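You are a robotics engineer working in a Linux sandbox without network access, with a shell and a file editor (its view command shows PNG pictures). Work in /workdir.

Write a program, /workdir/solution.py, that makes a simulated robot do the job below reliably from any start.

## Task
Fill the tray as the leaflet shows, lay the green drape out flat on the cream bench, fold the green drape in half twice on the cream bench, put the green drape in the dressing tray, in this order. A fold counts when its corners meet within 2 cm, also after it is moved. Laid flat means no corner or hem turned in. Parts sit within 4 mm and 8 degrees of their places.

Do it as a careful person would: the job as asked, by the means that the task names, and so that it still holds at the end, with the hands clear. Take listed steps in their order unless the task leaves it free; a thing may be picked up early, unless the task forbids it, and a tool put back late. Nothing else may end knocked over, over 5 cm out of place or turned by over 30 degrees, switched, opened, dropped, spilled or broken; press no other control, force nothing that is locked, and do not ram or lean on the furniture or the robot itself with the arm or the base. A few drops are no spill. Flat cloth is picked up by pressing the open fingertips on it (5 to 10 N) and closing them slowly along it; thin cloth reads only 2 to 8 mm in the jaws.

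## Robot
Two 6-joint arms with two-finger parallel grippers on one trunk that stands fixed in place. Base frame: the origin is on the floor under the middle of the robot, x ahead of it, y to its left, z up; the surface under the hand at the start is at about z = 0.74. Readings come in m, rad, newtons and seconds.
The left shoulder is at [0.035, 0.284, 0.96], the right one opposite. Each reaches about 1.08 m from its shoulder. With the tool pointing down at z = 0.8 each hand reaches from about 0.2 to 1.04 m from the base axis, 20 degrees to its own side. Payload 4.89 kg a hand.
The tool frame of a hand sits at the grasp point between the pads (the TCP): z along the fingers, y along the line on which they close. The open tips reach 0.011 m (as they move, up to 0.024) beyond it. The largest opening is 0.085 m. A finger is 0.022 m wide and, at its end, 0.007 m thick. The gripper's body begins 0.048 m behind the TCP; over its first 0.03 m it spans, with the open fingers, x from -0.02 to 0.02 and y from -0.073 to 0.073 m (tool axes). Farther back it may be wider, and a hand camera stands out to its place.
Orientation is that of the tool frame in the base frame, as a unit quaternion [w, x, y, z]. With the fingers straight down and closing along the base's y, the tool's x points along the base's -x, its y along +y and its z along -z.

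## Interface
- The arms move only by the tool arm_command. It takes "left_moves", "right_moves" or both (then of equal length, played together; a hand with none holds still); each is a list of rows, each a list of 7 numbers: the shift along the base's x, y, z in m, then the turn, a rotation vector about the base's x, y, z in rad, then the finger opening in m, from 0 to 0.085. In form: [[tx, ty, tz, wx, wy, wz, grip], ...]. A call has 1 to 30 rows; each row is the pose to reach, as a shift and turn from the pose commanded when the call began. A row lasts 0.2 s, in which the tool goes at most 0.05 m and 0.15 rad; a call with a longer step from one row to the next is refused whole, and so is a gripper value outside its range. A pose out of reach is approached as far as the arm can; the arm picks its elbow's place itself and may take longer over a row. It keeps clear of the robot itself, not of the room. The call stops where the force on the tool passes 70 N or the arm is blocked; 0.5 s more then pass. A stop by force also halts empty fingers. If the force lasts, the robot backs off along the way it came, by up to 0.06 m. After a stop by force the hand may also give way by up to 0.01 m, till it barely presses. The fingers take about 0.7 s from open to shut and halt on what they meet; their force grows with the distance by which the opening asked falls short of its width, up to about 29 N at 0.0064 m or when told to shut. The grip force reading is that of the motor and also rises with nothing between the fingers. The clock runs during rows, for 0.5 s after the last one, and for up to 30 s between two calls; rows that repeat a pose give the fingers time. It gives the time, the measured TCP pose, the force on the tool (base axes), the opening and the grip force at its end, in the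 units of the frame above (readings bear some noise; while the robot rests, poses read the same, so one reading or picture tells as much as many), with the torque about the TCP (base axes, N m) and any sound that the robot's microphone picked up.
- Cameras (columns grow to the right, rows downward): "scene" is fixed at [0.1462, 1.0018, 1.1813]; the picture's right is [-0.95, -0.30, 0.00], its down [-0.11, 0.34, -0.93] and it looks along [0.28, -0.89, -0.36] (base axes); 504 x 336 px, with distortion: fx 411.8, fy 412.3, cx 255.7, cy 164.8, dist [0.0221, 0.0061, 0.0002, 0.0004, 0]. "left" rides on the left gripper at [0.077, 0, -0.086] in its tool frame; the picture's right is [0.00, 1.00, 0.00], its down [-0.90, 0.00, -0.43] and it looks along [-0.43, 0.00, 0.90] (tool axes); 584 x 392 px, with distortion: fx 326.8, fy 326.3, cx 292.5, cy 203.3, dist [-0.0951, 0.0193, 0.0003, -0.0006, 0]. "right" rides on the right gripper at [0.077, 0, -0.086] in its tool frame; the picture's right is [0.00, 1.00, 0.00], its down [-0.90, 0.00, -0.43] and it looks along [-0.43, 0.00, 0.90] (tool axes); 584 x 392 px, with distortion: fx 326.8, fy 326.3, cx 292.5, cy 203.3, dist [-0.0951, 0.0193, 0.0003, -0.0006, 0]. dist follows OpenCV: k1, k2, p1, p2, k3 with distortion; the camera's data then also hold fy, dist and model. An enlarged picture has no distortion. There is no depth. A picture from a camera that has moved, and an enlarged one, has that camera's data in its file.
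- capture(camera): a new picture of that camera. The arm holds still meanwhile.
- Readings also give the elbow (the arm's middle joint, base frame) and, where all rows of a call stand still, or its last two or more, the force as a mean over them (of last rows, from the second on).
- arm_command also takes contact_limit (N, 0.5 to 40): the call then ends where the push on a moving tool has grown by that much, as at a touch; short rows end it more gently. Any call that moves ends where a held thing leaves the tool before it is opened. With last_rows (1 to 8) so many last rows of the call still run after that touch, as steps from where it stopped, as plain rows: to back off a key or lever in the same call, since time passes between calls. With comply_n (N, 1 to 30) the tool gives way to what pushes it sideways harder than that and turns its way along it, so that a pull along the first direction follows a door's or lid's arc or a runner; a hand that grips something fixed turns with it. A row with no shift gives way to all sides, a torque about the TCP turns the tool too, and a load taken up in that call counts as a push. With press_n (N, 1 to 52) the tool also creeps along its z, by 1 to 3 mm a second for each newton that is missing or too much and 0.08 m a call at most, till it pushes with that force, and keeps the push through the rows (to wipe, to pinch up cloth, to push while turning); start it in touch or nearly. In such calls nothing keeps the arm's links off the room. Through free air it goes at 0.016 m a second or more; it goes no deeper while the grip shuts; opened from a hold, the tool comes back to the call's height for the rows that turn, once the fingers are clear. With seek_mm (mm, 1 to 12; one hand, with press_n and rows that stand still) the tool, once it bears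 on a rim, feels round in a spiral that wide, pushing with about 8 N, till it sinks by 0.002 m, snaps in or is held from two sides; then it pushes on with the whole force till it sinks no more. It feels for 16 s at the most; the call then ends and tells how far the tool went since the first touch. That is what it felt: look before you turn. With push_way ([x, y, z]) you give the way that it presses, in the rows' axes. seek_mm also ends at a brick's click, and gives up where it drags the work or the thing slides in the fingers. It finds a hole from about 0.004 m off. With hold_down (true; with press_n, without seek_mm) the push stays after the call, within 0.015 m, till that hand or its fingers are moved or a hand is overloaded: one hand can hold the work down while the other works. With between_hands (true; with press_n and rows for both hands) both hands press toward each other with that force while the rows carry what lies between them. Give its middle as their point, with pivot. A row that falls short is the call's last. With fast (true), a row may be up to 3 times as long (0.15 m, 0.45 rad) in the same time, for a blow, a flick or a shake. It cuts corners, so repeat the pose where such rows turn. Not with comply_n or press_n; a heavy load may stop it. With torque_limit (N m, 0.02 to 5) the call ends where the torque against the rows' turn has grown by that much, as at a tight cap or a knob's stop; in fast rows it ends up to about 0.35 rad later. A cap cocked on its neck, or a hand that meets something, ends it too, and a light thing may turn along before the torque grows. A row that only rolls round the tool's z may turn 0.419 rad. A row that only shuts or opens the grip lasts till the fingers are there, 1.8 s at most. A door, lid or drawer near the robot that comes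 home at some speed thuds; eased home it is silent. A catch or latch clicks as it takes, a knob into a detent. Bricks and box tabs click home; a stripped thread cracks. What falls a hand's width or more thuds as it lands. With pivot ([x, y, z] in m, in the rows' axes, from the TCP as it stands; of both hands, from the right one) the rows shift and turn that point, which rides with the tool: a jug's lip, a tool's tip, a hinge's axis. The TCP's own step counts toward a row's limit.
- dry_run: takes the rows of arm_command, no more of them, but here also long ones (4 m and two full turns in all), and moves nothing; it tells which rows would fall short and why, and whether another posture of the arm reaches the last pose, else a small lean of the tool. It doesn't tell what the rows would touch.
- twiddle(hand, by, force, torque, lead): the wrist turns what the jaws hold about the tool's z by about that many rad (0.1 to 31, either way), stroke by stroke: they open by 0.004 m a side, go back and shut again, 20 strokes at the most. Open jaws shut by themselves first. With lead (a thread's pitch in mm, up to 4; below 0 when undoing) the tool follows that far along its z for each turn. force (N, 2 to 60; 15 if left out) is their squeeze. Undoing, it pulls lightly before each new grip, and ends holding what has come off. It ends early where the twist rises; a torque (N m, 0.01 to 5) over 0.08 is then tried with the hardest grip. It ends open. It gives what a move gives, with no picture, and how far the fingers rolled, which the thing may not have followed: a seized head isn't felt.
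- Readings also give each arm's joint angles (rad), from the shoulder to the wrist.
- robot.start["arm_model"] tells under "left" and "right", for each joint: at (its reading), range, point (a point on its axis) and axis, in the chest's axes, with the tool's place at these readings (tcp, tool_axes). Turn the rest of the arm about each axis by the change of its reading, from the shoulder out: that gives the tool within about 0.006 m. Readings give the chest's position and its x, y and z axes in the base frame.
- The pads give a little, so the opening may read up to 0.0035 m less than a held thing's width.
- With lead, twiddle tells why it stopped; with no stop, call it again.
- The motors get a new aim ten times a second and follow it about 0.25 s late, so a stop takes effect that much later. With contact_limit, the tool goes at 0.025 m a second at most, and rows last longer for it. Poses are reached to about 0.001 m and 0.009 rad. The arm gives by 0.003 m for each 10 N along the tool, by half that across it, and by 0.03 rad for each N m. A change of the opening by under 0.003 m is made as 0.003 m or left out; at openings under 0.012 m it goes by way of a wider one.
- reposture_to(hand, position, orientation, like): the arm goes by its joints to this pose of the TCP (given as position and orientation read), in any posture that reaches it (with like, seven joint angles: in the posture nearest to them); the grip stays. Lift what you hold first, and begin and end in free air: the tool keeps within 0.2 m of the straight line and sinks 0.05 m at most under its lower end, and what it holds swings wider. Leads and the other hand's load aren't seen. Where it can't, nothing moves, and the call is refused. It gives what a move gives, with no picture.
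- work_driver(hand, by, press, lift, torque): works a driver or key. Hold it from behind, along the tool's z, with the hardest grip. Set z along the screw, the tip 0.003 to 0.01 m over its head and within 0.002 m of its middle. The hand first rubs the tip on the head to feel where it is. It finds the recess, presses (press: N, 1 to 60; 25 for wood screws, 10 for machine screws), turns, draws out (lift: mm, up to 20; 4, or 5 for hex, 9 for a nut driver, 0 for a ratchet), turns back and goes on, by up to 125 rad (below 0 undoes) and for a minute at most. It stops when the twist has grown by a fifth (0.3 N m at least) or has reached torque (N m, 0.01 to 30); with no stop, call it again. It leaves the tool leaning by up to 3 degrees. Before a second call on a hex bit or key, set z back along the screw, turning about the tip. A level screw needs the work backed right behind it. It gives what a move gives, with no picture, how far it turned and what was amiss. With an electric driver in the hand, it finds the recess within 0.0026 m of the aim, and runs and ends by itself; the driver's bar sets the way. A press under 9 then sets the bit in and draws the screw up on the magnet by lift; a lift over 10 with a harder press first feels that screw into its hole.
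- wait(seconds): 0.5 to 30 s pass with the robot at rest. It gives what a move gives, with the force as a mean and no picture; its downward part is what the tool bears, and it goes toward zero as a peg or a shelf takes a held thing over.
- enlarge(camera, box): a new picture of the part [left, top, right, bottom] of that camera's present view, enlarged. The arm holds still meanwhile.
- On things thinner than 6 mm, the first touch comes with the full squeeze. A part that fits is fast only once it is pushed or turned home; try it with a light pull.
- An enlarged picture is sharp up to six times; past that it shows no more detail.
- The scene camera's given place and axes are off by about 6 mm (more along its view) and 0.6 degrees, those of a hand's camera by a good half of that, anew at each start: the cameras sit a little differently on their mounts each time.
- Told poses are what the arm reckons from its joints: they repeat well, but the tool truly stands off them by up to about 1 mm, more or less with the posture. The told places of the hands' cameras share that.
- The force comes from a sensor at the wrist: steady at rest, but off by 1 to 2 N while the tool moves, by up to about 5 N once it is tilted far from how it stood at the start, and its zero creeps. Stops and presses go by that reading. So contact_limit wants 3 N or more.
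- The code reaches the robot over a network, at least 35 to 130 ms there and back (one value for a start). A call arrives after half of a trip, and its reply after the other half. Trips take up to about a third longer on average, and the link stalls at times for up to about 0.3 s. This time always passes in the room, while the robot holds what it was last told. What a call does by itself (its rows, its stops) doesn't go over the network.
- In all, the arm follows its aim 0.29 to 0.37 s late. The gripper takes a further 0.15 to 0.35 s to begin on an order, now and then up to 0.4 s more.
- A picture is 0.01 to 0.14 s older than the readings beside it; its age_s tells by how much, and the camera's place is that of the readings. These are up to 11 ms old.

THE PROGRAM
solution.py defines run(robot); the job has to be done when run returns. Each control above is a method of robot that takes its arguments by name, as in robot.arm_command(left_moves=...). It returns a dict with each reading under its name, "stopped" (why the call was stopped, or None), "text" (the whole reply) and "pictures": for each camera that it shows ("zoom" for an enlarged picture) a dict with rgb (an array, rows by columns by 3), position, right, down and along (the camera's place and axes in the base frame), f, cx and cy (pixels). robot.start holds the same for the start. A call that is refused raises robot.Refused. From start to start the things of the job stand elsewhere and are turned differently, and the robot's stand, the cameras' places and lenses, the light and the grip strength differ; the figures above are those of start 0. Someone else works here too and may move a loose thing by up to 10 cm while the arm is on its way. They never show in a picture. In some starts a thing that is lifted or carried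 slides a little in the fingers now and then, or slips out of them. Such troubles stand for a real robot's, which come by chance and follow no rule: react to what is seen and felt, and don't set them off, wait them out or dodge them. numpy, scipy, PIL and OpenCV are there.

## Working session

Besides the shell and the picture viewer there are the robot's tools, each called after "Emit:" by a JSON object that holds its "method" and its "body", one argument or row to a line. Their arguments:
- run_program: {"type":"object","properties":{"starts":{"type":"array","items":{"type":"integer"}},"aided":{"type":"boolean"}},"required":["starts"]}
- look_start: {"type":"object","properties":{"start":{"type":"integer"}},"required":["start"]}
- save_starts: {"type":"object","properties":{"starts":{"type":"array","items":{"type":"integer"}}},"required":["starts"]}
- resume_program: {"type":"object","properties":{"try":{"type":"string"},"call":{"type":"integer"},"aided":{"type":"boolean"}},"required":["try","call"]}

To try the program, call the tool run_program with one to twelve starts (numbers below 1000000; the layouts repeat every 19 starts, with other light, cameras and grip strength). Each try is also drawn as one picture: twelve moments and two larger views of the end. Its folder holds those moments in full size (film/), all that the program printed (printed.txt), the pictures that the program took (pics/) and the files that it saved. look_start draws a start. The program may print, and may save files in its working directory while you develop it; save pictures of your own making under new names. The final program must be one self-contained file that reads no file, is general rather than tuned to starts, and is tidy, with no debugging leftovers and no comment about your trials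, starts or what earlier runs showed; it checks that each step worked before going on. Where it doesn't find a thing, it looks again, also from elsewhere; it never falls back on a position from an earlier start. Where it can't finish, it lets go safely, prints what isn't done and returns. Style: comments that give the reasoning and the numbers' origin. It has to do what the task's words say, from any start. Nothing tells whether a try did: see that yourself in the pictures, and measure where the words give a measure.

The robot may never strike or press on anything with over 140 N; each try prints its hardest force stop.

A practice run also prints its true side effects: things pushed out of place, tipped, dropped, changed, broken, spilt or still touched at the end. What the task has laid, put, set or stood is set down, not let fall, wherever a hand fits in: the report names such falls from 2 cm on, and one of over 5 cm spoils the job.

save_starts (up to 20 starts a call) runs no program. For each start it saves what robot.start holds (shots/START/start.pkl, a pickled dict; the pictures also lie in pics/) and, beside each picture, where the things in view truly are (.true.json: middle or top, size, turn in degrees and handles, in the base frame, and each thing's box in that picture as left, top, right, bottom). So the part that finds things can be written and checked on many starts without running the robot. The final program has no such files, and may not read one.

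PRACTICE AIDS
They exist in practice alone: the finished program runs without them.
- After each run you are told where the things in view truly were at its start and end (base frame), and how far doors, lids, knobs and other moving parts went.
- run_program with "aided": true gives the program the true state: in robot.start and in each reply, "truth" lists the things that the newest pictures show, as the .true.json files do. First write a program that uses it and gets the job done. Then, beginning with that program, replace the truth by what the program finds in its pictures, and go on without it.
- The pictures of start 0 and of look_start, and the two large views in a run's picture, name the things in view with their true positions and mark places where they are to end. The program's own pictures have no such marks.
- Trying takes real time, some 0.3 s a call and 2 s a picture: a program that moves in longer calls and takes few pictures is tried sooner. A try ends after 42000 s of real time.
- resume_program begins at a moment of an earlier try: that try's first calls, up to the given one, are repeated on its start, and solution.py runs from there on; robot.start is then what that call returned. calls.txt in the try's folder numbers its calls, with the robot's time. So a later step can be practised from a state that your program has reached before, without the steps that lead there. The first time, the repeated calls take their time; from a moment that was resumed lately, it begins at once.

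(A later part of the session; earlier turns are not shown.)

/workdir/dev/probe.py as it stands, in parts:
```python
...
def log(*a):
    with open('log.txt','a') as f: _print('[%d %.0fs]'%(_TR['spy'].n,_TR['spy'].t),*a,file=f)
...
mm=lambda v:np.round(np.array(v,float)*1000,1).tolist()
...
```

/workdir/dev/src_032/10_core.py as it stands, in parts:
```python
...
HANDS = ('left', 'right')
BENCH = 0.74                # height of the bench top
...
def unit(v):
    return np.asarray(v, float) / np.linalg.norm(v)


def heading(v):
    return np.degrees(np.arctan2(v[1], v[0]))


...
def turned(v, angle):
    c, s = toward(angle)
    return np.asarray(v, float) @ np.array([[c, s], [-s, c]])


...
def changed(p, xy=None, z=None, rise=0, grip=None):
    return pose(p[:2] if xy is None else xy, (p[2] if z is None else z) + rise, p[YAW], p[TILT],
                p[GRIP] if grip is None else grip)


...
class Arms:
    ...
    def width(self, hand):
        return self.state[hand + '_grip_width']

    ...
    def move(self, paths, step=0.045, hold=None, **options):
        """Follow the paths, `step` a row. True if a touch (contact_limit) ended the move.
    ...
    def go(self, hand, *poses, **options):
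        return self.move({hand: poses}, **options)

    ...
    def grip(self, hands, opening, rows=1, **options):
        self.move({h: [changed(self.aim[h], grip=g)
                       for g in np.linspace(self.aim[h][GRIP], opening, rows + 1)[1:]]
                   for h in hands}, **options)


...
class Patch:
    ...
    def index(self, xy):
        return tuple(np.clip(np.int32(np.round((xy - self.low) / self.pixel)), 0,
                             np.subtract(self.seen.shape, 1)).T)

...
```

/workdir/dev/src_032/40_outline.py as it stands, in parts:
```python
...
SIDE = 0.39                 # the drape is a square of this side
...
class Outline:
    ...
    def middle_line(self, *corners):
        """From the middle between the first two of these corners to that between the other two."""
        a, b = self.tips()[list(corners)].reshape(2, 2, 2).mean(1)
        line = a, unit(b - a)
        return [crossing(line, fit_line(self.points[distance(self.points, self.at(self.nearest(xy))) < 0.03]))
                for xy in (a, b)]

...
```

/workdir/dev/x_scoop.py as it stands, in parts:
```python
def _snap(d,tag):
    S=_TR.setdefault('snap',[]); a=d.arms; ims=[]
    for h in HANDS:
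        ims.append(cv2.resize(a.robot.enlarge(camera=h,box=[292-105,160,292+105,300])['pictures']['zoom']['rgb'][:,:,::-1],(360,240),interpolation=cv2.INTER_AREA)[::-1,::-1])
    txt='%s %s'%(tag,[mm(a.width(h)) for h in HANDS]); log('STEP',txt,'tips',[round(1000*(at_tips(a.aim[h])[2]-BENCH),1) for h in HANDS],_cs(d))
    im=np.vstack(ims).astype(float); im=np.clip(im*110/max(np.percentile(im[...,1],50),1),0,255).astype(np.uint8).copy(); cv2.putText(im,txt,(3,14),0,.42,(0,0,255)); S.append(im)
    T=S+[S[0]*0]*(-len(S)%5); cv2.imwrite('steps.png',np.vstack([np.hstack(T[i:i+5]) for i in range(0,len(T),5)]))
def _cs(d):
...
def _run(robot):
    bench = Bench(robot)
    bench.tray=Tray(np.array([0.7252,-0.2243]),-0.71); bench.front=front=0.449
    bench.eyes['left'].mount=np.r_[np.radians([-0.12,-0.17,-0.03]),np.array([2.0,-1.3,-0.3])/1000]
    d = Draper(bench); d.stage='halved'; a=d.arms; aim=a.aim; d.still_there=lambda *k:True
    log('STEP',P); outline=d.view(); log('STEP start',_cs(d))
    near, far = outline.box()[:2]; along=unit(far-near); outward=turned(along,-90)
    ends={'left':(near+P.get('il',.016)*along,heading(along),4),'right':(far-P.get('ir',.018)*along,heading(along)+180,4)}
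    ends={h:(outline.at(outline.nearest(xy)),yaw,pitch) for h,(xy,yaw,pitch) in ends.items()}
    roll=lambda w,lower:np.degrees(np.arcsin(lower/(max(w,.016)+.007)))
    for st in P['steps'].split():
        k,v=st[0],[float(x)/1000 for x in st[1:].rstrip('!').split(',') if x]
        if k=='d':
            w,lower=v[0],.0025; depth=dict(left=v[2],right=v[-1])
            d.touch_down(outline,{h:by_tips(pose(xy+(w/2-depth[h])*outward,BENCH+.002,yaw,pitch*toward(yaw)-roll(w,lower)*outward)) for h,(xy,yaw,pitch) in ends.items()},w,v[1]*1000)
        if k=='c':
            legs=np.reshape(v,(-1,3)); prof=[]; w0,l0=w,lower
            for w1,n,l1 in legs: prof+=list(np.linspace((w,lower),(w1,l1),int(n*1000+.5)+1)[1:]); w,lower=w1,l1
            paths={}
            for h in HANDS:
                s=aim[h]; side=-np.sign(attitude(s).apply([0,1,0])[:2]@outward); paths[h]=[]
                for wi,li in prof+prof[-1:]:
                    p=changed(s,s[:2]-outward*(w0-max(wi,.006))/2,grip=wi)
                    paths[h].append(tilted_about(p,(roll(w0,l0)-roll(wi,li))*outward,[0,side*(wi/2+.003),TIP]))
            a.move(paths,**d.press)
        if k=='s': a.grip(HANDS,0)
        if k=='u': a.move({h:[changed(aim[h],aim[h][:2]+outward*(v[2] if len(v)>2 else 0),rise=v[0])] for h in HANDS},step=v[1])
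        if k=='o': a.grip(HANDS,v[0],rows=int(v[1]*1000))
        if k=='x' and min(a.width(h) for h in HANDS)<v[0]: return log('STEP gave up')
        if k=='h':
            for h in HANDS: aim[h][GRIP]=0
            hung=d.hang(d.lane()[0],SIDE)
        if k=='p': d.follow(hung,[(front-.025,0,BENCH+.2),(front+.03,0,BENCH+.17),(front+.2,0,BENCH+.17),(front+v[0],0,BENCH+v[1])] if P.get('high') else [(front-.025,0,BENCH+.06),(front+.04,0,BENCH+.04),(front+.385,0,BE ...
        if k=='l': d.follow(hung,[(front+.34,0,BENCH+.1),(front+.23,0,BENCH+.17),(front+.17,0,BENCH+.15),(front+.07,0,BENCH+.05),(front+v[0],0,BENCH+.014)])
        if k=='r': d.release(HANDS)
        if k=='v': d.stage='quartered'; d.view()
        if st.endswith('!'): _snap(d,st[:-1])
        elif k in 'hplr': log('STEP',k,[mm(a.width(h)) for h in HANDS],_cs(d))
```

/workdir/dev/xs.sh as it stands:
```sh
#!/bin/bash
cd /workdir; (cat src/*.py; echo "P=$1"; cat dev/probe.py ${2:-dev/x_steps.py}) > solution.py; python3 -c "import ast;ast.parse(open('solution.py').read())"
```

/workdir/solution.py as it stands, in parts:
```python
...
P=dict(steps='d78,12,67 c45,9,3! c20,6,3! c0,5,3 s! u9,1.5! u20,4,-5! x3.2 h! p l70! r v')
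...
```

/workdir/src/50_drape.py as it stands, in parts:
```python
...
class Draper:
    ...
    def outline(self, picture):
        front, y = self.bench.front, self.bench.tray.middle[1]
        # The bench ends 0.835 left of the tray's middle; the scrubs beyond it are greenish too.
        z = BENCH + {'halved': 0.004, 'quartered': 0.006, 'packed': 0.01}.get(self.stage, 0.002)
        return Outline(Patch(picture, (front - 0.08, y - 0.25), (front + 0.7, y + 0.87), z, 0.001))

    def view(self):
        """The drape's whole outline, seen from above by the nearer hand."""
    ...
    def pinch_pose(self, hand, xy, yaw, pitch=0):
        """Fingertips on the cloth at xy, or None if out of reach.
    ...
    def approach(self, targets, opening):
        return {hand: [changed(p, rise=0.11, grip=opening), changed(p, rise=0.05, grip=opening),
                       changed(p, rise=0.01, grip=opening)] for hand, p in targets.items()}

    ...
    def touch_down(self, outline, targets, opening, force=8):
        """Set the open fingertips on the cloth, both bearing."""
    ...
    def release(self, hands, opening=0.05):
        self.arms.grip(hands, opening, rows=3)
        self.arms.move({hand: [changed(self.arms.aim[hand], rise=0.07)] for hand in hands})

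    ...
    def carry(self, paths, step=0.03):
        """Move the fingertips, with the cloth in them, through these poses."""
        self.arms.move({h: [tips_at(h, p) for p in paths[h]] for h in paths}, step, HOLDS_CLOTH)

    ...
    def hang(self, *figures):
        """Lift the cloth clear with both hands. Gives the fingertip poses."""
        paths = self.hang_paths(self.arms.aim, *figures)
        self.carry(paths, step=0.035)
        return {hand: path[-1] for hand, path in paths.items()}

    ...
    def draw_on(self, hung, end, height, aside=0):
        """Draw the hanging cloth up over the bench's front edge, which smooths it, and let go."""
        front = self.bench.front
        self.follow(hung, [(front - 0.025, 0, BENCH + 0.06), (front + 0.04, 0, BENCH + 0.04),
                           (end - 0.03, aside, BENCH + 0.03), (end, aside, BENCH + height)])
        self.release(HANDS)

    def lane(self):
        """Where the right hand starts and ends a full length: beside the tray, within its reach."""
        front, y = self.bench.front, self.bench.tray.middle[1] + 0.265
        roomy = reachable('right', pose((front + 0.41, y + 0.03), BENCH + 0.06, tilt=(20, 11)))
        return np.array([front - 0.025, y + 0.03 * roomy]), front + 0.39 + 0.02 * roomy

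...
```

```bash
cd /workdir; grep -E "STEP|Trace|Error|VIEW" runs/055_start89/log.txt | sed 's/np.float64//g' | cut -c1-260
```

```text
[0 0s] STEP {'steps': 'd78,12,67 c45,9,3! c20,6,3! c0,5,3 s! u9,1.5! u20,4,-5! x3.2 h! p l70! r v'}
[3 534s] VIEW 1 halved area 0.49 sides [193, 382, 191, 393] flaw 7 shear -0.9 ('open', 0.5, 'dist', [5, 5, 391, 393, 396, 398])
[4 534s] STEP start ({'T1': [482, 437, 2], 'B1': [485, 442, 1], 'T2': [485, 44, 2], 'B2': [490, 46, 1]}, 'D', 398)
[14 551s] STEP c45,9,3 [46.4, 46.4] tips [(-0.0), (0.1)] ({'T1': [478, 429, 2], 'B1': [481, 434, 1], 'T2': [490, 66, 4], 'B2': [495, 72, 1]}, 'D', 368)
[18 554s] STEP c20,6,3 [20.4, 20.8] tips [(3.0), (3.1)] ({'T1': [478, 429, 2], 'B1': [481, 434, 1], 'T2': [490, 91, 6], 'B2': [498, 93, 6]}, 'D', 343)
[23 557s] STEP s [11.6, 4.8] tips [(2.8), (2.4)] ({'T1': [478, 429, 2], 'B1': [481, 434, 1], 'T2': [490, 103, 6], 'B2': [497, 105, 5]}, 'D', 331)
[27 559s] STEP u9,1.5 [11.2, 4.4] tips [(6.9), (4.9)] ({'T1': [478, 429, 2], 'B1': [481, 434, 1], 'T2': [489, 106, 10], 'B2': [496, 108, 9]}, 'D', 328)
[31 562s] STEP u20,4,-5 [11.2, 4.4] tips [(26.9), (24.9)] ({'T1': [478, 429, 2], 'B1': [481, 434, 1], 'T2': [489, 110, 30], 'B2': [495, 114, 30]}, 'D', 325)
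[33 565s] Traceback (most recent call last):
```

View /workdir/runs/055_start89/steps.png

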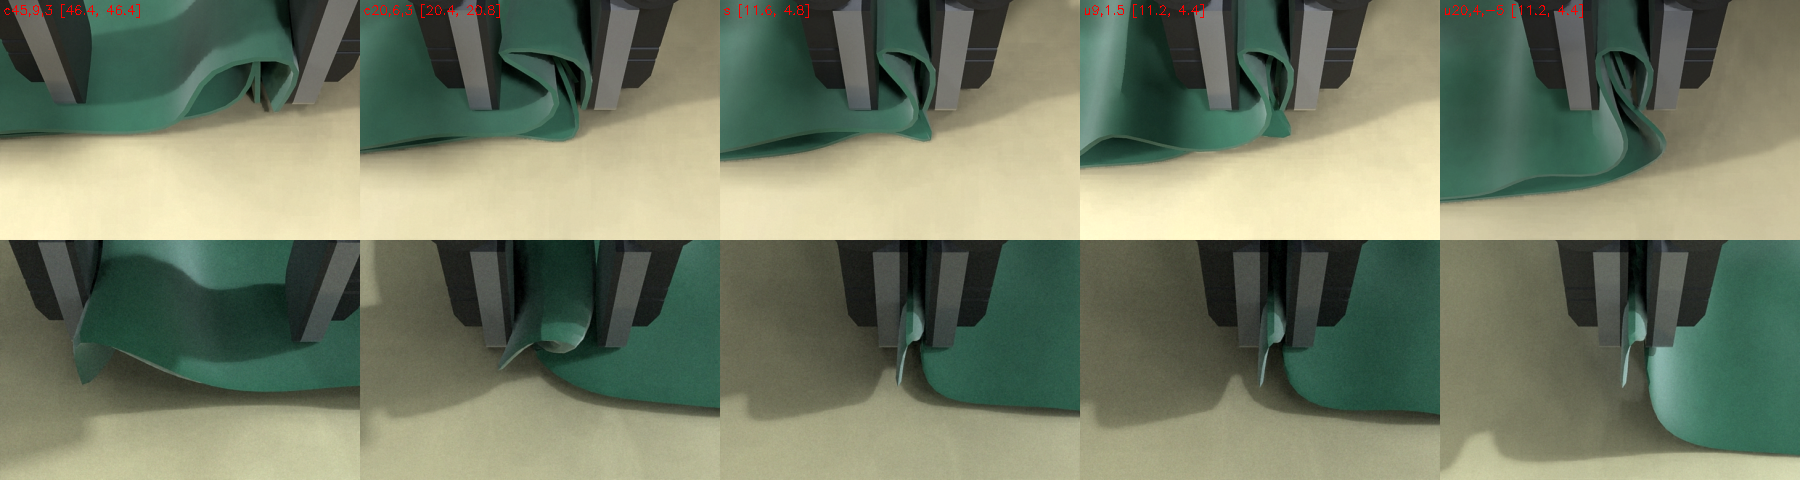

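```bash
cd /workdir
python3 - <<'E'
s=open('/workdir/dev/x_scoop.py').read()
head=s[:s.index("    log('STEP',P)")]
body='''    log('STEP',P); outline=d.view(); log('STEP start',_cs(d))
    near, far = outline.middle_line(0, 3, 1, 2); along=unit(far-near)
    near=near+P.get('aim',0)*turned(along,90); far=far+P.get('aim2',0)*turned(along,90); log('STEP mid',mm(near),mm(far))
    T={'left':d.pinch_pose('left',far-P.get('il',.016)*along,heading(along),-12),'right':d.pinch_pose('right',near+P.get('ir',.016)*along,heading(along),12)}
    H=HANDS
    for st in P['steps'].split():
        k,v=st[0],[float(x)/1000 for x in st[1:].rstrip('!').split(',') if x]
        if k in 'LRB': H={'L':['left'],'R':['right'],'B':HANDS}[k]
        if k=='w': a.move({h:q[:2] for h,q in d.approach(T,v[0]).items()})
        if k=='d':
            if H==['right']: d.approach=lambda t,o,f=d.approach:{h:[q[1],q[1],q[2]] for h,q in f(t,o).items()}
            d.touch_down(outline,{h:T[h] for h in H},v[0],v[1]*1000)
        if k=='c': a.grip(H,v[0],rows=int(v[1]*1000),**d.press)
        if k=='s': a.grip(H,0)
        if k=='u': a.move({h:[changed(aim[h],rise=v[0])] for h in H},step=v[1])
        if k=='a':
            s=aim['left'].copy(); a.go('left',*[changed(s,s[:2]-along*(.18-np.sqrt(.18**2-z*z))*v[1]*1000,rise=z) for z in np.linspace(0,v[0],4)[1:]],step=.012)
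        if k=='e': a.move({h:[changed(aim[h],T[h][:2],T[h][2]+v[0])] for h in HANDS},step=v[1])
        if k=='o': a.grip(H,v[0],rows=int(v[1]*1000))
        if k=='p': d.press['press_n']=v[0]*1000; a.move({h:[aim[h]]*int(v[1]*1000) for h in H},**d.press)
        if k=='h': hung=d.hang(d.lane()[0],SIDE/2)
        if k=='l': d.draw_on(hung,bench.front+.22,.014)
        if st.endswith('!'): _snap(d,st[:-1])
        elif k in 'hl': log('STEP',k,[mm(a.width(h)) for h in HANDS],_cs(d))
'''
open('/workdir/dev/x_tent.py','w').write(head+body)
E
dev/xs.sh "dict(aim=.0015,ir=.024,steps='w64 L d46,9 c0,12 s! a80,1! R d64,9! c30,7! c0,7 s! u9,2 e80,15! h l')" dev/x_tent.py
```

```text
(no output)
```

Emit:
{"method": "resume_program", "body": {
  "try": "032_start89",
  "call": 282,
  "aided": true
}}

```text
start 89: the program ran to its end; ended at 590 s after 53 calls; force stops 0; side effects: none; picture: runs/056_start89/film.png
truly, at the start (base frame, m): steel gallipot middle [0.59, 0.136, 0.76], turned -71.0 degrees; steel gallipot middle [0.524, -0.213, 0.76], turned -111.0 degrees; small iodine vial middle [0.541, -0.072, 0.779], turned 180.0 degrees; small spirit vial middle [0.606, -0.468, 0.779], turned 3.0 degrees; capped suture tube middle [0.52, -0.414, 0.778], turned 144.0 degrees; green drape middle [0.741, 0.296, 0.759], its own corners [[0.703, 0.31, 0.741], [0.649, 0.202, 0.741], [0.809, 0.31, 0.741], [0.792, 0.441, 0.741]], 25% lying open; cream bench top [0.823, 0.021, 0.74], turned -90.0 degrees; dressing tray top [0.723, -0.164, 0.744], turned -90.0 degrees; dressing tray middle [0.723, -0.224, 0.751], turned -90.0 degrees
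truly, at the end (base frame, m): steel gallipot middle [0.714, -0.336, 0.764], turned -74.0 degrees; steel gallipot middle [0.634, -0.336, 0.764], turned -110.0 degrees; small iodine vial middle [0.805, -0.329, 0.783], turned 180.0 degrees; small spirit vial middle [0.805, -0.389, 0.783], turned -58.0 degrees; capped suture tube middle [0.676, -0.396, 0.782], turned 144.0 degrees; green drape middle [0.617, 0.112, 0.748], its own corners [[0.539, 0.001, 0.741], [0.562, 0.0, 0.742], [0.626, 0.016, 0.741], [0.535, 0.016, 0.741]], 25% lying open; cream bench top [0.823, 0.021, 0.74], turned -90.0 degrees; dressing tray top [0.723, -0.164, 0.744], turned -90.0 degrees; leaflet middle [0.995, -0.088, 0.873], turned -89.0 degrees; dressing tray middle [0.723, -0.224, 0.751], turned -90.0 degrees
```

```bash
cd /workdir; grep -E "STEP|Trace|Error|VIEW|SHORT" runs/056_start89/log.txt | sed 's/np.float64//g' | cut -c1-260
```

```text
[0 0s] STEP {'aim': 0.0015, 'ir': 0.024, 'steps': 'w64 L d46,9 c0,12 s! a80,1! R d64,9! c30,7! c0,7 s! u9,2 e80,15! h l'}
[3 534s] VIEW 1 halved area 0.49 sides [193, 382, 191, 393] flaw 7 shear -0.9 ('open', 0.5, 'dist', [5, 5, 391, 393, 396, 398])
[4 534s] STEP start ({'T1': [482, 437, 2], 'B1': [485, 442, 1], 'T2': [485, 44, 2], 'B2': [490, 46, 1]}, 'D', 398)
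[4 534s] STEP mid [481.0, 244.3] [672.7, 243.9]
[19 556s] STEP s [4.8, 64.3] tips [(1.9), (50.0)] ({'T1': [496, 434, 2], 'B1': [499, 439, 1], 'T2': [499, 47, 2], 'B2': [504, 50, 1]}, 'D', 392)
[23 559s] STEP a80,1 [4.0, 64.3] tips [(77.8), (50.0)] ({'T1': [509, 418, 2], 'B1': [512, 423, 1], 'T2': [512, 62, 2], 'B2': [517, 65, 1]}, 'D', 361)
[31 566s] STEP d64,9 [4.0, 64.8] tips [(77.8), (-3.5)] ({'T1': [508, 416, 2], 'B1': [512, 421, 1], 'T2': [512, 63, 2], 'B2': [517, 66, 1]}, 'D', 358)
[35 569s] STEP c30,7 [4.0, 30.4] tips [(77.8), (2.2)] ({'T1': [500, 396, 2], 'B1': [503, 401, 1], 'T2': [504, 80, 2], 'B2': [509, 82, 1]}, 'D', 321)
[40 574s] STEP s [4.0, 3.6] tips [(77.8), (2.5)] ({'T1': [489, 371, 2], 'B1': [496, 387, 1], 'T2': [493, 96, 2], 'B2': [498, 98, 1]}, 'D', 291)
[45 578s] STEP e80,15 [4.0, 3.6] tips [(79.9), (80.1)] ({'T1': [463, 317, 2], 'B1': [464, 339, 1], 'T2': [463, 143, 2], 'B2': [469, 144, 1]}, 'D', 196)
[47 582s] STEP h [4.0, 3.6] ({'T1': [381, 51, 108], 'B1': [404, 38, 89], 'T2': [423, 38, 98], 'B2': [422, 45, 88]}, 'D', 46)
[53 590s] STEP l [50.0, 49.6] ({'T1': [562, 0, 2], 'B1': [539, 1, 1], 'T2': [626, 16, 1], 'B2': [535, 16, 1]}, 'D', 90)
```

View /workdir/runs/056_start89/steps.png

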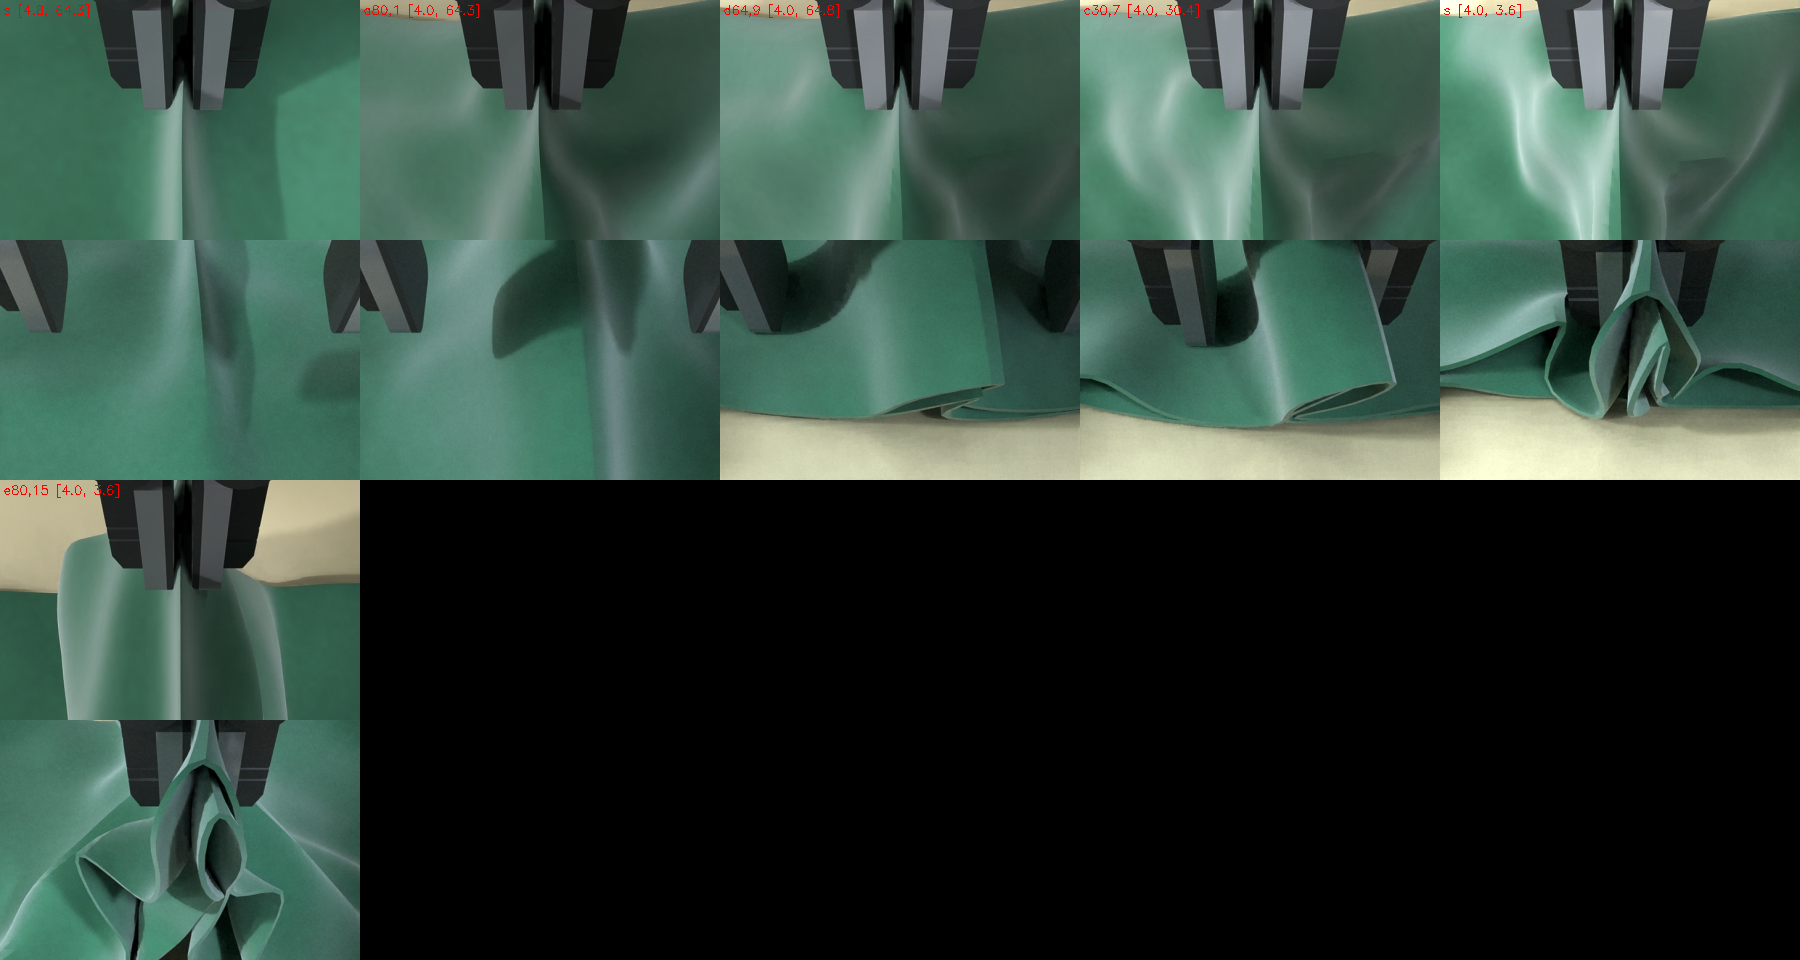

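```bash
cd /workdir; python3 - <<'E'
p='/workdir/dev/x_tent.py'; s=open(p).read()
a=s.index("    for h in HANDS:\n        ims.append"); b=s.index("    txt=")
s=s[:a]+"""    ims.append(cv2.resize(a.robot.enlarge(camera='right',box=[292-120,150,292+120,310])['pictures']['zoom']['rgb'][:,:,::-1],(360,240),interpolation=cv2.INTER_AREA)[::-1,::-1])
"""+s[b:]
s=s.replace("if k=='w': a.move({h:q[:2] for h,q in d.approach(T,v[0]).items()})","if k=='w': a.move({h:q[:2]+[changed(q[1],rise=-.02)] for h,q in d.approach(T,v[0]).items()})")
s=s.replace("{h:[q[1],q[1],q[2]] for","{h:[changed(q[1],rise=-.02),changed(q[1],rise=-.02),q[2]] for")
s=s.replace("""s=aim['left'].copy(); a.go('left',*[changed(s,s[:2]-along*(.18-np.sqrt(.18**2-z*z))*v[1]*1000,rise=z) for z in np.linspace(0,v[0],4)[1:]],step=.012)""","""s=_TR.setdefault('s0',aim['left'].copy()); z=v[0]; a.go('left',changed(s,s[:2]-along*(.18-np.sqrt(.18**2-z*z))*v[1]*1000,rise=z),step=.006)""")
open(p,'w').write(s)
E
dev/xs.sh "dict(aim=.0015,ir=.02,steps='w60 L d46,9 c0,12 s! a15,1! a28,1! a40,1! R d46,9! c24,5! c0,6 s! u9,2 e50,10! h l')" dev/x_tent.py
```

```text
(no output)
```

Emit:
{"method": "resume_program", "body": {
  "try": "032_start89",
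  "call": 282,
  "aided": true
}}

```text
start 89: the program ran to its end; ended at 597 s after 49 calls; force stops 0; side effects: none; picture: runs/057_start89/film.png
truly, at the start (base frame, m): steel gallipot middle [0.59, 0.136, 0.76], turned -71.0 degrees; steel gallipot middle [0.524, -0.213, 0.76], turned -111.0 degrees; small iodine vial middle [0.541, -0.072, 0.779], turned 180.0 degrees; small spirit vial middle [0.606, -0.468, 0.779], turned 3.0 degrees; capped suture tube middle [0.52, -0.414, 0.778], turned 144.0 degrees; green drape middle [0.741, 0.296, 0.759], its own corners [[0.703, 0.31, 0.741], [0.649, 0.202, 0.741], [0.809, 0.31, 0.741], [0.792, 0.441, 0.741]], 25% lying open; cream bench top [0.823, 0.021, 0.74], turned -90.0 degrees; dressing tray top [0.723, -0.164, 0.744], turned -90.0 degrees; dressing tray middle [0.723, -0.224, 0.751], turned -90.0 degrees
truly, at the end (base frame, m): steel gallipot middle [0.714, -0.336, 0.764], turned -74.0 degrees; steel gallipot middle [0.634, -0.336, 0.764], turned -110.0 degrees; small iodine vial middle [0.805, -0.329, 0.783], turned 180.0 degrees; small spirit vial middle [0.805, -0.389, 0.783], turned -58.0 degrees; capped suture tube middle [0.676, -0.396, 0.782], turned 144.0 degrees; green drape middle [0.592, 0.131, 0.744], its own corners [[0.491, 0.041, 0.742], [0.508, 0.032, 0.745], [0.506, 0.033, 0.741], [0.493, 0.045, 0.741]], 26% lying open; cream bench top [0.823, 0.021, 0.74], turned -90.0 degrees; dressing tray top [0.723, -0.164, 0.744], turned -90.0 degrees; leaflet middle [0.995, -0.088, 0.873], turned -89.0 degrees; dressing tray middle [0.723, -0.224, 0.751], turned -90.0 degrees
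```

```bash
cd /workdir; grep -E "STEP|Trace|Error|VIEW|SHORT" runs/057_start89/log.txt | sed 's/np.float64//g' | cut -c1-260
```

```text
[0 0s] STEP {'aim': 0.0015, 'ir': 0.02, 'steps': 'w60 L d46,9 c0,12 s! a15,1! a28,1! a40,1! R d46,9! c24,5! c0,6 s! u9,2 e50,10! h l'}
[3 534s] VIEW 1 halved area 0.49 sides [193, 382, 191, 393] flaw 7 shear -0.9 ('open', 0.5, 'dist', [5, 5, 391, 393, 396, 398])
[4 534s] STEP start ({'T1': [482, 437, 2], 'B1': [485, 442, 1], 'T2': [485, 44, 2], 'B2': [490, 46, 1]}, 'D', 398)
[4 534s] STEP mid [481.0, 244.3] [672.7, 243.9]
[14 558s] STEP s [6.0, 60.4] tips [(1.7), (30.0)] ({'T1': [495, 434, 2], 'B1': [498, 439, 1], 'T2': [498, 48, 2], 'B2': [503, 50, 1]}, 'D', 391)
[17 560s] STEP a15,1 [4.4, 60.4] tips [(13.1), (30.0)] ({'T1': [496, 434, 2], 'B1': [499, 439, 1], 'T2': [498, 48, 2], 'B2': [503, 50, 1]}, 'D', 391)
[20 562s] STEP a28,1 [4.4, 60.4] tips [(29.7), (30.0)] ({'T1': [499, 430, 2], 'B1': [502, 435, 1], 'T2': [499, 50, 2], 'B2': [504, 52, 1]}, 'D', 385)
[23 563s] STEP a40,1 [4.4, 60.4] tips [(41.7), (30.0)] ({'T1': [501, 428, 2], 'B1': [504, 433, 1], 'T2': [501, 53, 2], 'B2': [506, 55, 1]}, 'D', 380)
[30 570s] STEP d46,9 [4.4, 46.7] tips [(41.7), (0.6)] ({'T1': [501, 427, 2], 'B1': [504, 433, 1], 'T2': [501, 53, 2], 'B2': [506, 55, 1]}, 'D', 380)
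[33 573s] STEP c24,5 [4.4, 22.8] tips [(41.7), (3.1)] ({'T1': [496, 417, 2], 'B1': [499, 422, 1], 'T2': [494, 67, 2], 'B2': [499, 69, 1]}, 'D', 355)
[37 581s] STEP s [4.4, 8.0] tips [(41.7), (3.5)] ({'T1': [492, 408, 2], 'B1': [497, 419, 1], 'T2': [491, 70, 2], 'B2': [498, 70, 1]}, 'D', 349)
[41 585s] STEP e50,10 [4.4, 7.2] tips [(50.0), (50.0)] ({'T1': [484, 396, 2], 'B1': [491, 409, 1], 'T2': [485, 80, 2], 'B2': [491, 80, 1]}, 'D', 329)
[43 589s] STEP h [4.0, 3.2] ({'T1': [406, 44, 75], 'B1': [414, 46, 50], 'T2': [421, 30, 65], 'B2': [418, 47, 49]}, 'D', 28)
[49 597s] STEP l [50.0, 50.4] ({'T1': [508, 32, 5], 'B1': [491, 41, 2], 'T2': [506, 33, 1], 'B2': [493, 45, 1]}, 'D', 20)
```

View /workdir/runs/057_start89/steps.png

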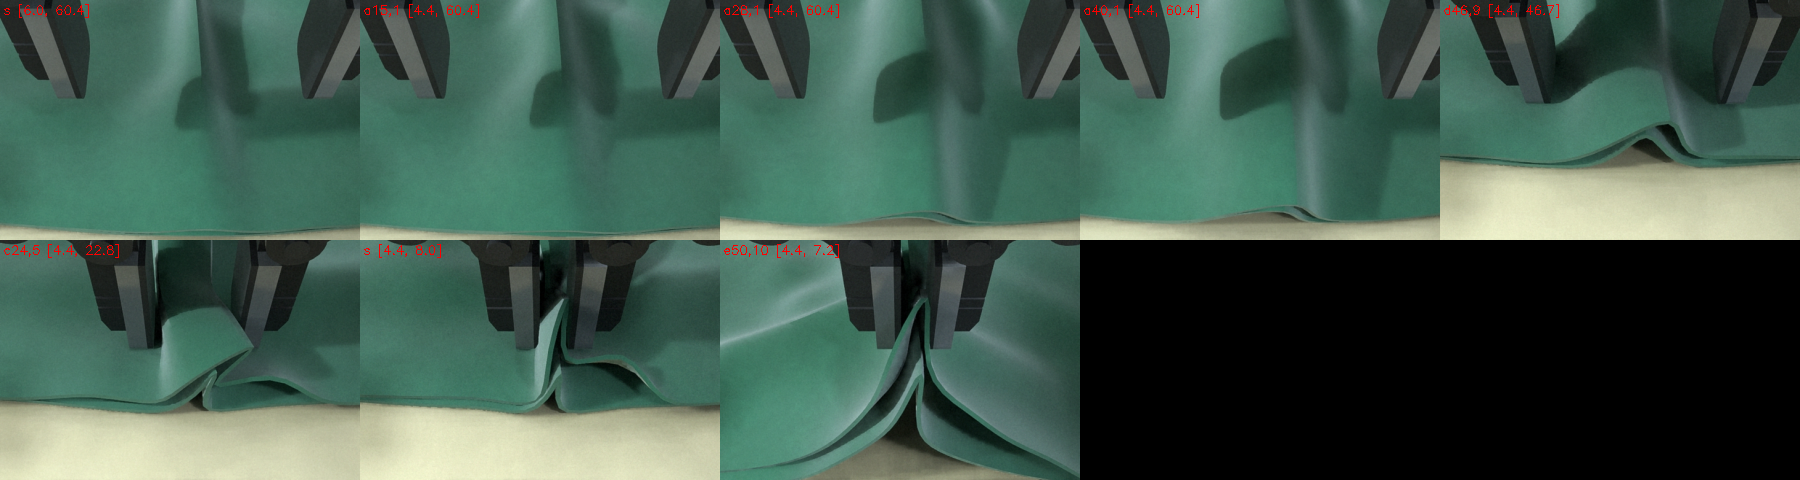

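```bash
cd /workdir; python3 - <<'E'
p='/workdir/dev/x_tent.py'; s=open(p).read()
s=s.replace("        if k=='c':","        if k=='g': a.go('right',changed(T['right'],rise=v[1],grip=v[0]),step=.01)\n        if k=='c':")
open(p,'w').write(s)
E
dev/xs.sh "dict(aim=0,ir=.02,steps='w50 L d46,9 c0,12 s a40,1 R g32,6! a65,1! a90,1! a110,1! o14,4! o0,4 s! u9,2 e80,12! h l')" dev/x_tent.py
```

```text
(no output)
```

Emit:
{"method": "resume_program", "body": {
  "try": "032_start89",
  "call": 282,
  "aided": true
}}

```text
start 89: the program ran to its end; ended at 605 s after 44 calls; force stops 0; side effects: none; picture: runs/058_start89/film.png
truly, at the start (base frame, m): steel gallipot middle [0.59, 0.136, 0.76], turned -71.0 degrees; steel gallipot middle [0.524, -0.213, 0.76], turned -111.0 degrees; small iodine vial middle [0.541, -0.072, 0.779], turned 180.0 degrees; small spirit vial middle [0.606, -0.468, 0.779], turned 3.0 degrees; capped suture tube middle [0.52, -0.414, 0.778], turned 144.0 degrees; green drape middle [0.741, 0.296, 0.759], its own corners [[0.703, 0.31, 0.741], [0.649, 0.202, 0.741], [0.809, 0.31, 0.741], [0.792, 0.441, 0.741]], 25% lying open; cream bench top [0.823, 0.021, 0.74], turned -90.0 degrees; dressing tray top [0.723, -0.164, 0.744], turned -90.0 degrees; dressing tray middle [0.723, -0.224, 0.751], turned -90.0 degrees
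truly, at the end (base frame, m): steel gallipot middle [0.714, -0.336, 0.764], turned -74.0 degrees; steel gallipot middle [0.634, -0.336, 0.764], turned -110.0 degrees; small iodine vial middle [0.805, -0.329, 0.783], turned 180.0 degrees; small spirit vial middle [0.805, -0.389, 0.783], turned -58.0 degrees; capped suture tube middle [0.676, -0.396, 0.782], turned 144.0 degrees; green drape middle [0.61, 0.127, 0.751], its own corners [[0.532, 0.022, 0.741], [0.534, 0.02, 0.742], [0.668, 0.065, 0.741], [0.518, 0.086, 0.746]], 23% lying open; cream bench top [0.823, 0.021, 0.74], turned -90.0 degrees; dressing tray top [0.723, -0.164, 0.744], turned -90.0 degrees; leaflet middle [0.995, -0.088, 0.873], turned -89.0 degrees; dressing tray middle [0.723, -0.224, 0.751], turned -90.0 degrees
```

```bash
cd /workdir; grep -E "STEP|Trace|Error|VIEW|SHORT" runs/058_start89/log.txt | sed 's/np.float64//g' | cut -c1-260
```

```text
[0 0s] STEP {'aim': 0, 'ir': 0.02, 'steps': 'w50 L d46,9 c0,12 s a40,1 R g32,6! a65,1! a90,1! a110,1! o14,4! o0,4 s! u9,2 e80,12! h l'}
[3 534s] VIEW 1 halved area 0.49 sides [193, 382, 191, 393] flaw 7 shear -0.9 ('open', 0.5, 'dist', [5, 5, 391, 393, 396, 398])
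[4 534s] STEP start ({'T1': [482, 437, 2], 'B1': [485, 442, 1], 'T2': [485, 44, 2], 'B2': [490, 46, 1]}, 'D', 398)
[4 534s] STEP mid [481.0, 242.8] [672.7, 243.9]
[16 559s] STEP g32,6 [4.0, 32.0] tips [(38.3), (6.0)] ({'T1': [500, 430, 2], 'B1': [503, 435, 1], 'T2': [502, 51, 2], 'B2': [507, 53, 1]}, 'D', 384)
[19 561s] STEP a65,1 [4.0, 32.0] tips [(66.8), (6.0)] ({'T1': [509, 422, 2], 'B1': [512, 427, 1], 'T2': [510, 54, 2], 'B2': [514, 56, 1]}, 'D', 373)
[22 563s] STEP a90,1 [4.0, 32.0] tips [(91.8), (6.0)] ({'T1': [518, 416, 2], 'B1': [522, 420, 1], 'T2': [519, 60, 2], 'B2': [523, 63, 1]}, 'D', 360)
[25 565s] STEP a110,1 [4.0, 32.0] tips [(111.8), (6.0)] ({'T1': [527, 411, 2], 'B1': [531, 415, 1], 'T2': [524, 65, 3], 'B2': [528, 67, 1]}, 'D', 350)
[28 586s] STEP o14,4 [4.0, 14.4] tips [(111.8), (6.0)] ({'T1': [526, 402, 2], 'B1': [530, 407, 1], 'T2': [522, 72, 2], 'B2': [526, 75, 1]}, 'D', 335)
[32 589s] STEP s [4.0, 5.2] tips [(111.8), (6.0)] ({'T1': [523, 392, 2], 'B1': [526, 397, 1], 'T2': [519, 77, 2], 'B2': [523, 79, 1]}, 'D', 320)
[36 593s] STEP e80,12 [4.0, 5.2] tips [(80.0), (79.5)] ({'T1': [480, 350, 2], 'B1': [482, 356, 1], 'T2': [493, 123, 2], 'B2': [498, 124, 1]}, 'D', 233)
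[38 597s] STEP h [4.0, 4.8] ({'T1': [421, 47, 98], 'B1': [425, 45, 90], 'T2': [425, 27, 93], 'B2': [384, 107, 83]}, 'D', 90)
[44 605s] STEP l [50.0, 50.0] ({'T1': [534, 20, 2], 'B1': [532, 22, 1], 'T2': [668, 65, 1], 'B2': [518, 86, 6]}, 'D', 151)
```

View /workdir/runs/058_start89/steps.png

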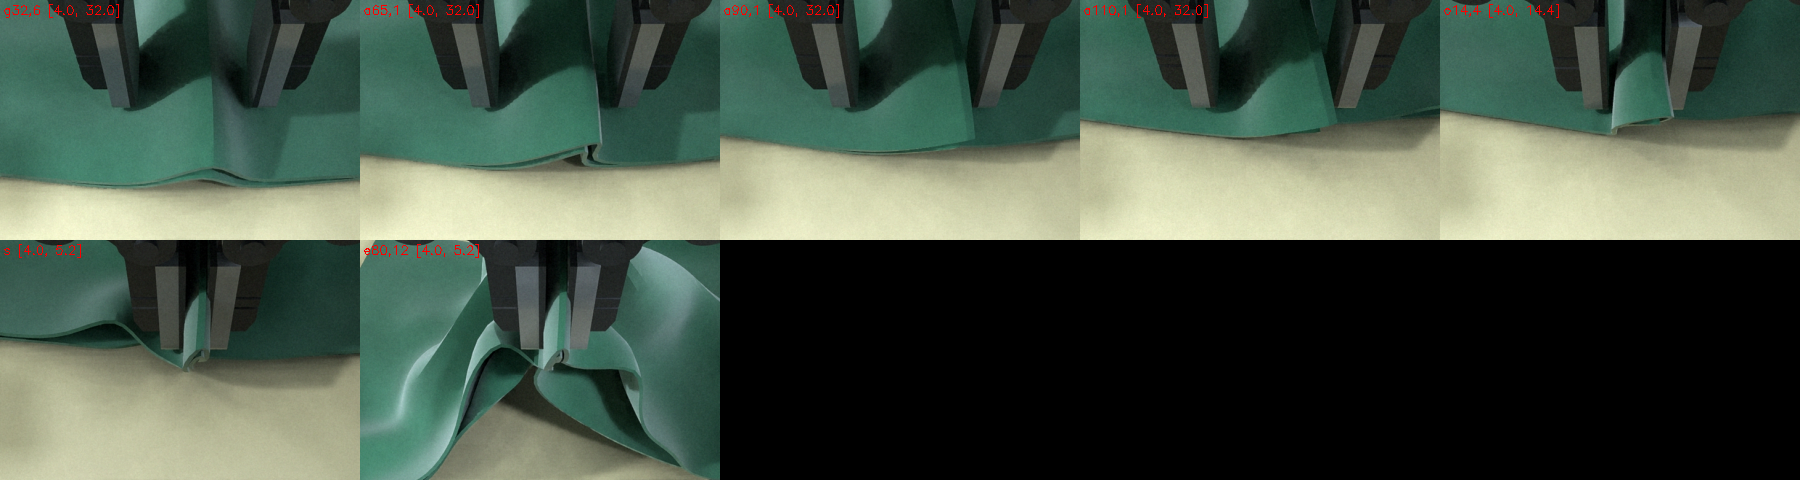

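```bash
cd /workdir; dev/xs.sh "dict(aim=-.001,ir=.027,steps='w50 L d46,9 c0,12 s a55,1 R g36,4! o16,4! o0,4 s! u9,2 e45,8! h l')" dev/x_tent.py
```

```text
(no output)
```

Emit:
{"method": "resume_program", "body": {
  "try": "032_start89",
  "call": 282,
  "aided": true
}}

```text
start 89: the program ran to its end; ended at 602 s after 35 calls; force stops 0; side effects: none; picture: runs/059_start89/film.png
truly, at the start (base frame, m): steel gallipot middle [0.59, 0.136, 0.76], turned -71.0 degrees; steel gallipot middle [0.524, -0.213, 0.76], turned -111.0 degrees; small iodine vial middle [0.541, -0.072, 0.779], turned 180.0 degrees; small spirit vial middle [0.606, -0.468, 0.779], turned 3.0 degrees; capped suture tube middle [0.52, -0.414, 0.778], turned 144.0 degrees; green drape middle [0.741, 0.296, 0.759], its own corners [[0.703, 0.31, 0.741], [0.649, 0.202, 0.741], [0.809, 0.31, 0.741], [0.792, 0.441, 0.741]], 25% lying open; cream bench top [0.823, 0.021, 0.74], turned -90.0 degrees; dressing tray top [0.723, -0.164, 0.744], turned -90.0 degrees; dressing tray middle [0.723, -0.224, 0.751], turned -90.0 degrees
truly, at the end (base frame, m): steel gallipot middle [0.714, -0.336, 0.764], turned -74.0 degrees; steel gallipot middle [0.634, -0.336, 0.764], turned -110.0 degrees; small iodine vial middle [0.805, -0.329, 0.783], turned 180.0 degrees; small spirit vial middle [0.805, -0.389, 0.783], turned -58.0 degrees; capped suture tube middle [0.676, -0.396, 0.782], turned 144.0 degrees; green drape middle [0.599, 0.117, 0.744], its own corners [[0.511, 0.016, 0.743], [0.51, 0.019, 0.745], [0.522, 0.016, 0.741], [0.512, 0.02, 0.742]], 25% lying open; cream bench top [0.823, 0.021, 0.74], turned -90.0 degrees; dressing tray top [0.723,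 -0.164, 0.744], turned -90.0 degrees; leaflet middle [0.995, -0.088, 0.873], turned -89.0 degrees; dressing tray middle [0.723, -0.224, 0.751], turned -90.0 degrees
```

```bash
cd /workdir; grep -E "STEP|Trace|Error|VIEW|SHORT" runs/059_start89/log.txt | sed 's/np.float64//g' | cut -c1-260
```

```text
[0 0s] STEP {'aim': -0.001, 'ir': 0.027, 'steps': 'w50 L d46,9 c0,12 s a55,1 R g36,4! o16,4! o0,4 s! u9,2 e45,8! h l'}
[3 534s] VIEW 1 halved area 0.49 sides [193, 382, 191, 393] flaw 7 shear -0.9 ('open', 0.5, 'dist', [5, 5, 391, 393, 396, 398])
[4 534s] STEP start ({'T1': [482, 437, 2], 'B1': [485, 442, 1], 'T2': [485, 44, 2], 'B2': [490, 46, 1]}, 'D', 398)
[4 534s] STEP mid [481.0, 241.8] [672.7, 243.9]
[16 562s] STEP g36,4 [4.4, 36.4] tips [(53.7), (4.0)] ({'T1': [503, 425, 2], 'B1': [506, 431, 1], 'T2': [505, 56, 2], 'B2': [510, 59, 1]}, 'D', 375)
[19 578s] STEP o16,4 [4.4, 15.6] tips [(53.7), (4.0)] ({'T1': [497, 413, 2], 'B1': [500, 418, 1], 'T2': [501, 67, 2], 'B2': [506, 68, 1]}, 'D', 351)
[23 586s] STEP s [4.4, 4.0] tips [(53.7), (4.0)] ({'T1': [492, 403, 2], 'B1': [494, 408, 1], 'T2': [494, 76, 2], 'B2': [500, 77, 1]}, 'D', 332)
[27 590s] STEP e45,8 [4.4, 4.0] tips [(45.0), (44.5)] ({'T1': [485, 392, 2], 'B1': [488, 397, 1], 'T2': [484, 88, 2], 'B2': [489, 88, 1]}, 'D', 309)
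[29 594s] STEP h [4.0, 4.0] ({'T1': [386, 48, 74], 'B1': [391, 30, 71], 'T2': [412, 32, 74], 'B2': [403, 30, 70]}, 'D', 30)
[35 602s] STEP l [50.0, 50.4] ({'T1': [510, 19, 5], 'B1': [511, 16, 3], 'T2': [522, 16, 1], 'B2': [512, 20, 2]}, 'D', 13)
```

View /workdir/runs/059_start89/steps.png

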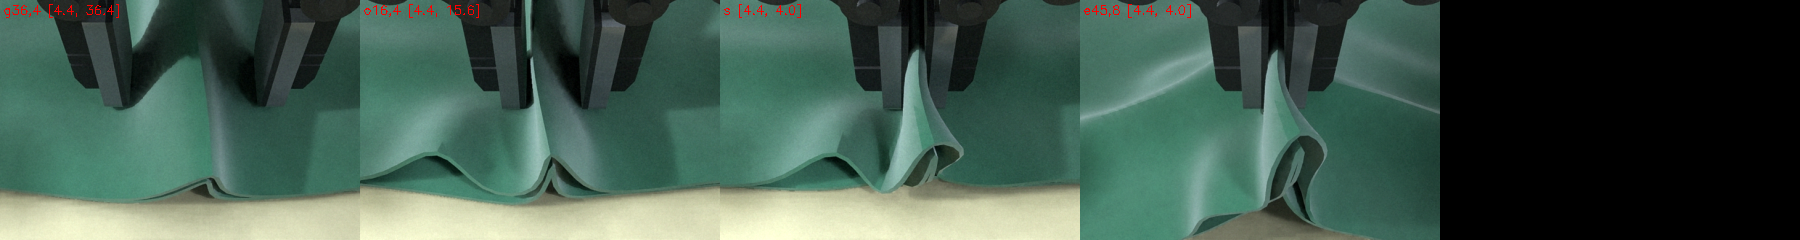

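```bash
cd /workdir
python3 - <<'E'
p='/workdir/dev/x_tent.py'; s=open(p).read()
s=s.replace("        if k=='l': d.draw_on(hung,bench.front+.22,.014)","""        if k=='l':
            lead=v[0] if v else 0; end=front+.21
            d.carry({h:[changed(p,(x+lead*(h=='left'),p[1]),BENCH+z+lead*up*(h=='left')) for x,z,up in ((front-.025,.2,1),(front-.025,.06,1),(front+.04,.04,.5),(end-.03,.03,0),(end,.014,0))] for h,p in hung.items()}); d.release(HANDS)
        if k=='v': d.stage='quartered'; d.view()""")
open(p,'w').write(s)
E
dev/xs.sh "dict(aim=.004,aim2=.003,ir=.025,steps='w50 L d46,9 c0,12 s a55,1 R g36,5! o0,8 s! u9,2 e45,8 h l13 v')" dev/x_tent.py
```

```text
(no output)
```

Emit:
{"method": "resume_program", "body": {
  "try": "032_start89",
  "call": 282,
  "aided": true
}}

```text
start 89: the program ran to its end; ended at 608 s after 34 calls; force stops 0; side effects: none; picture: runs/060_start89/film.png
truly, at the start (base frame, m): steel gallipot middle [0.59, 0.136, 0.76], turned -71.0 degrees; steel gallipot middle [0.524, -0.213, 0.76], turned -111.0 degrees; small iodine vial middle [0.541, -0.072, 0.779], turned 180.0 degrees; small spirit vial middle [0.606, -0.468, 0.779], turned 3.0 degrees; capped suture tube middle [0.52, -0.414, 0.778], turned 144.0 degrees; green drape middle [0.741, 0.296, 0.759], its own corners [[0.703, 0.31, 0.741], [0.649, 0.202, 0.741], [0.809, 0.31, 0.741], [0.792, 0.441, 0.741]], 25% lying open; cream bench top [0.823, 0.021, 0.74], turned -90.0 degrees; dressing tray top [0.723, -0.164, 0.744], turned -90.0 degrees; dressing tray middle [0.723, -0.224, 0.751], turned -90.0 degrees
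truly, at the end (base frame, m): steel gallipot middle [0.714, -0.336, 0.764], turned -74.0 degrees; steel gallipot middle [0.634, -0.336, 0.764], turned -110.0 degrees; small iodine vial middle [0.805, -0.329, 0.783], turned 180.0 degrees; small spirit vial middle [0.805, -0.389, 0.783], turned -58.0 degrees; capped suture tube middle [0.676, -0.396, 0.782], turned 144.0 degrees; green drape middle [0.566, 0.173, 0.748], its own corners [[0.409, 0.284, 0.708], [0.499, 0.025, 0.742], [0.492, 0.036, 0.741], [0.619, 0.198, 0.741]], 34% lying open; cream bench top [0.823, 0.021, 0.74], turned -90.0 degrees; dressing tray top [0.723, -0.164, 0.744], turned -90.0 degrees; dressing tray middle [0.723, -0.224, 0.751], turned -90.0 degrees
```

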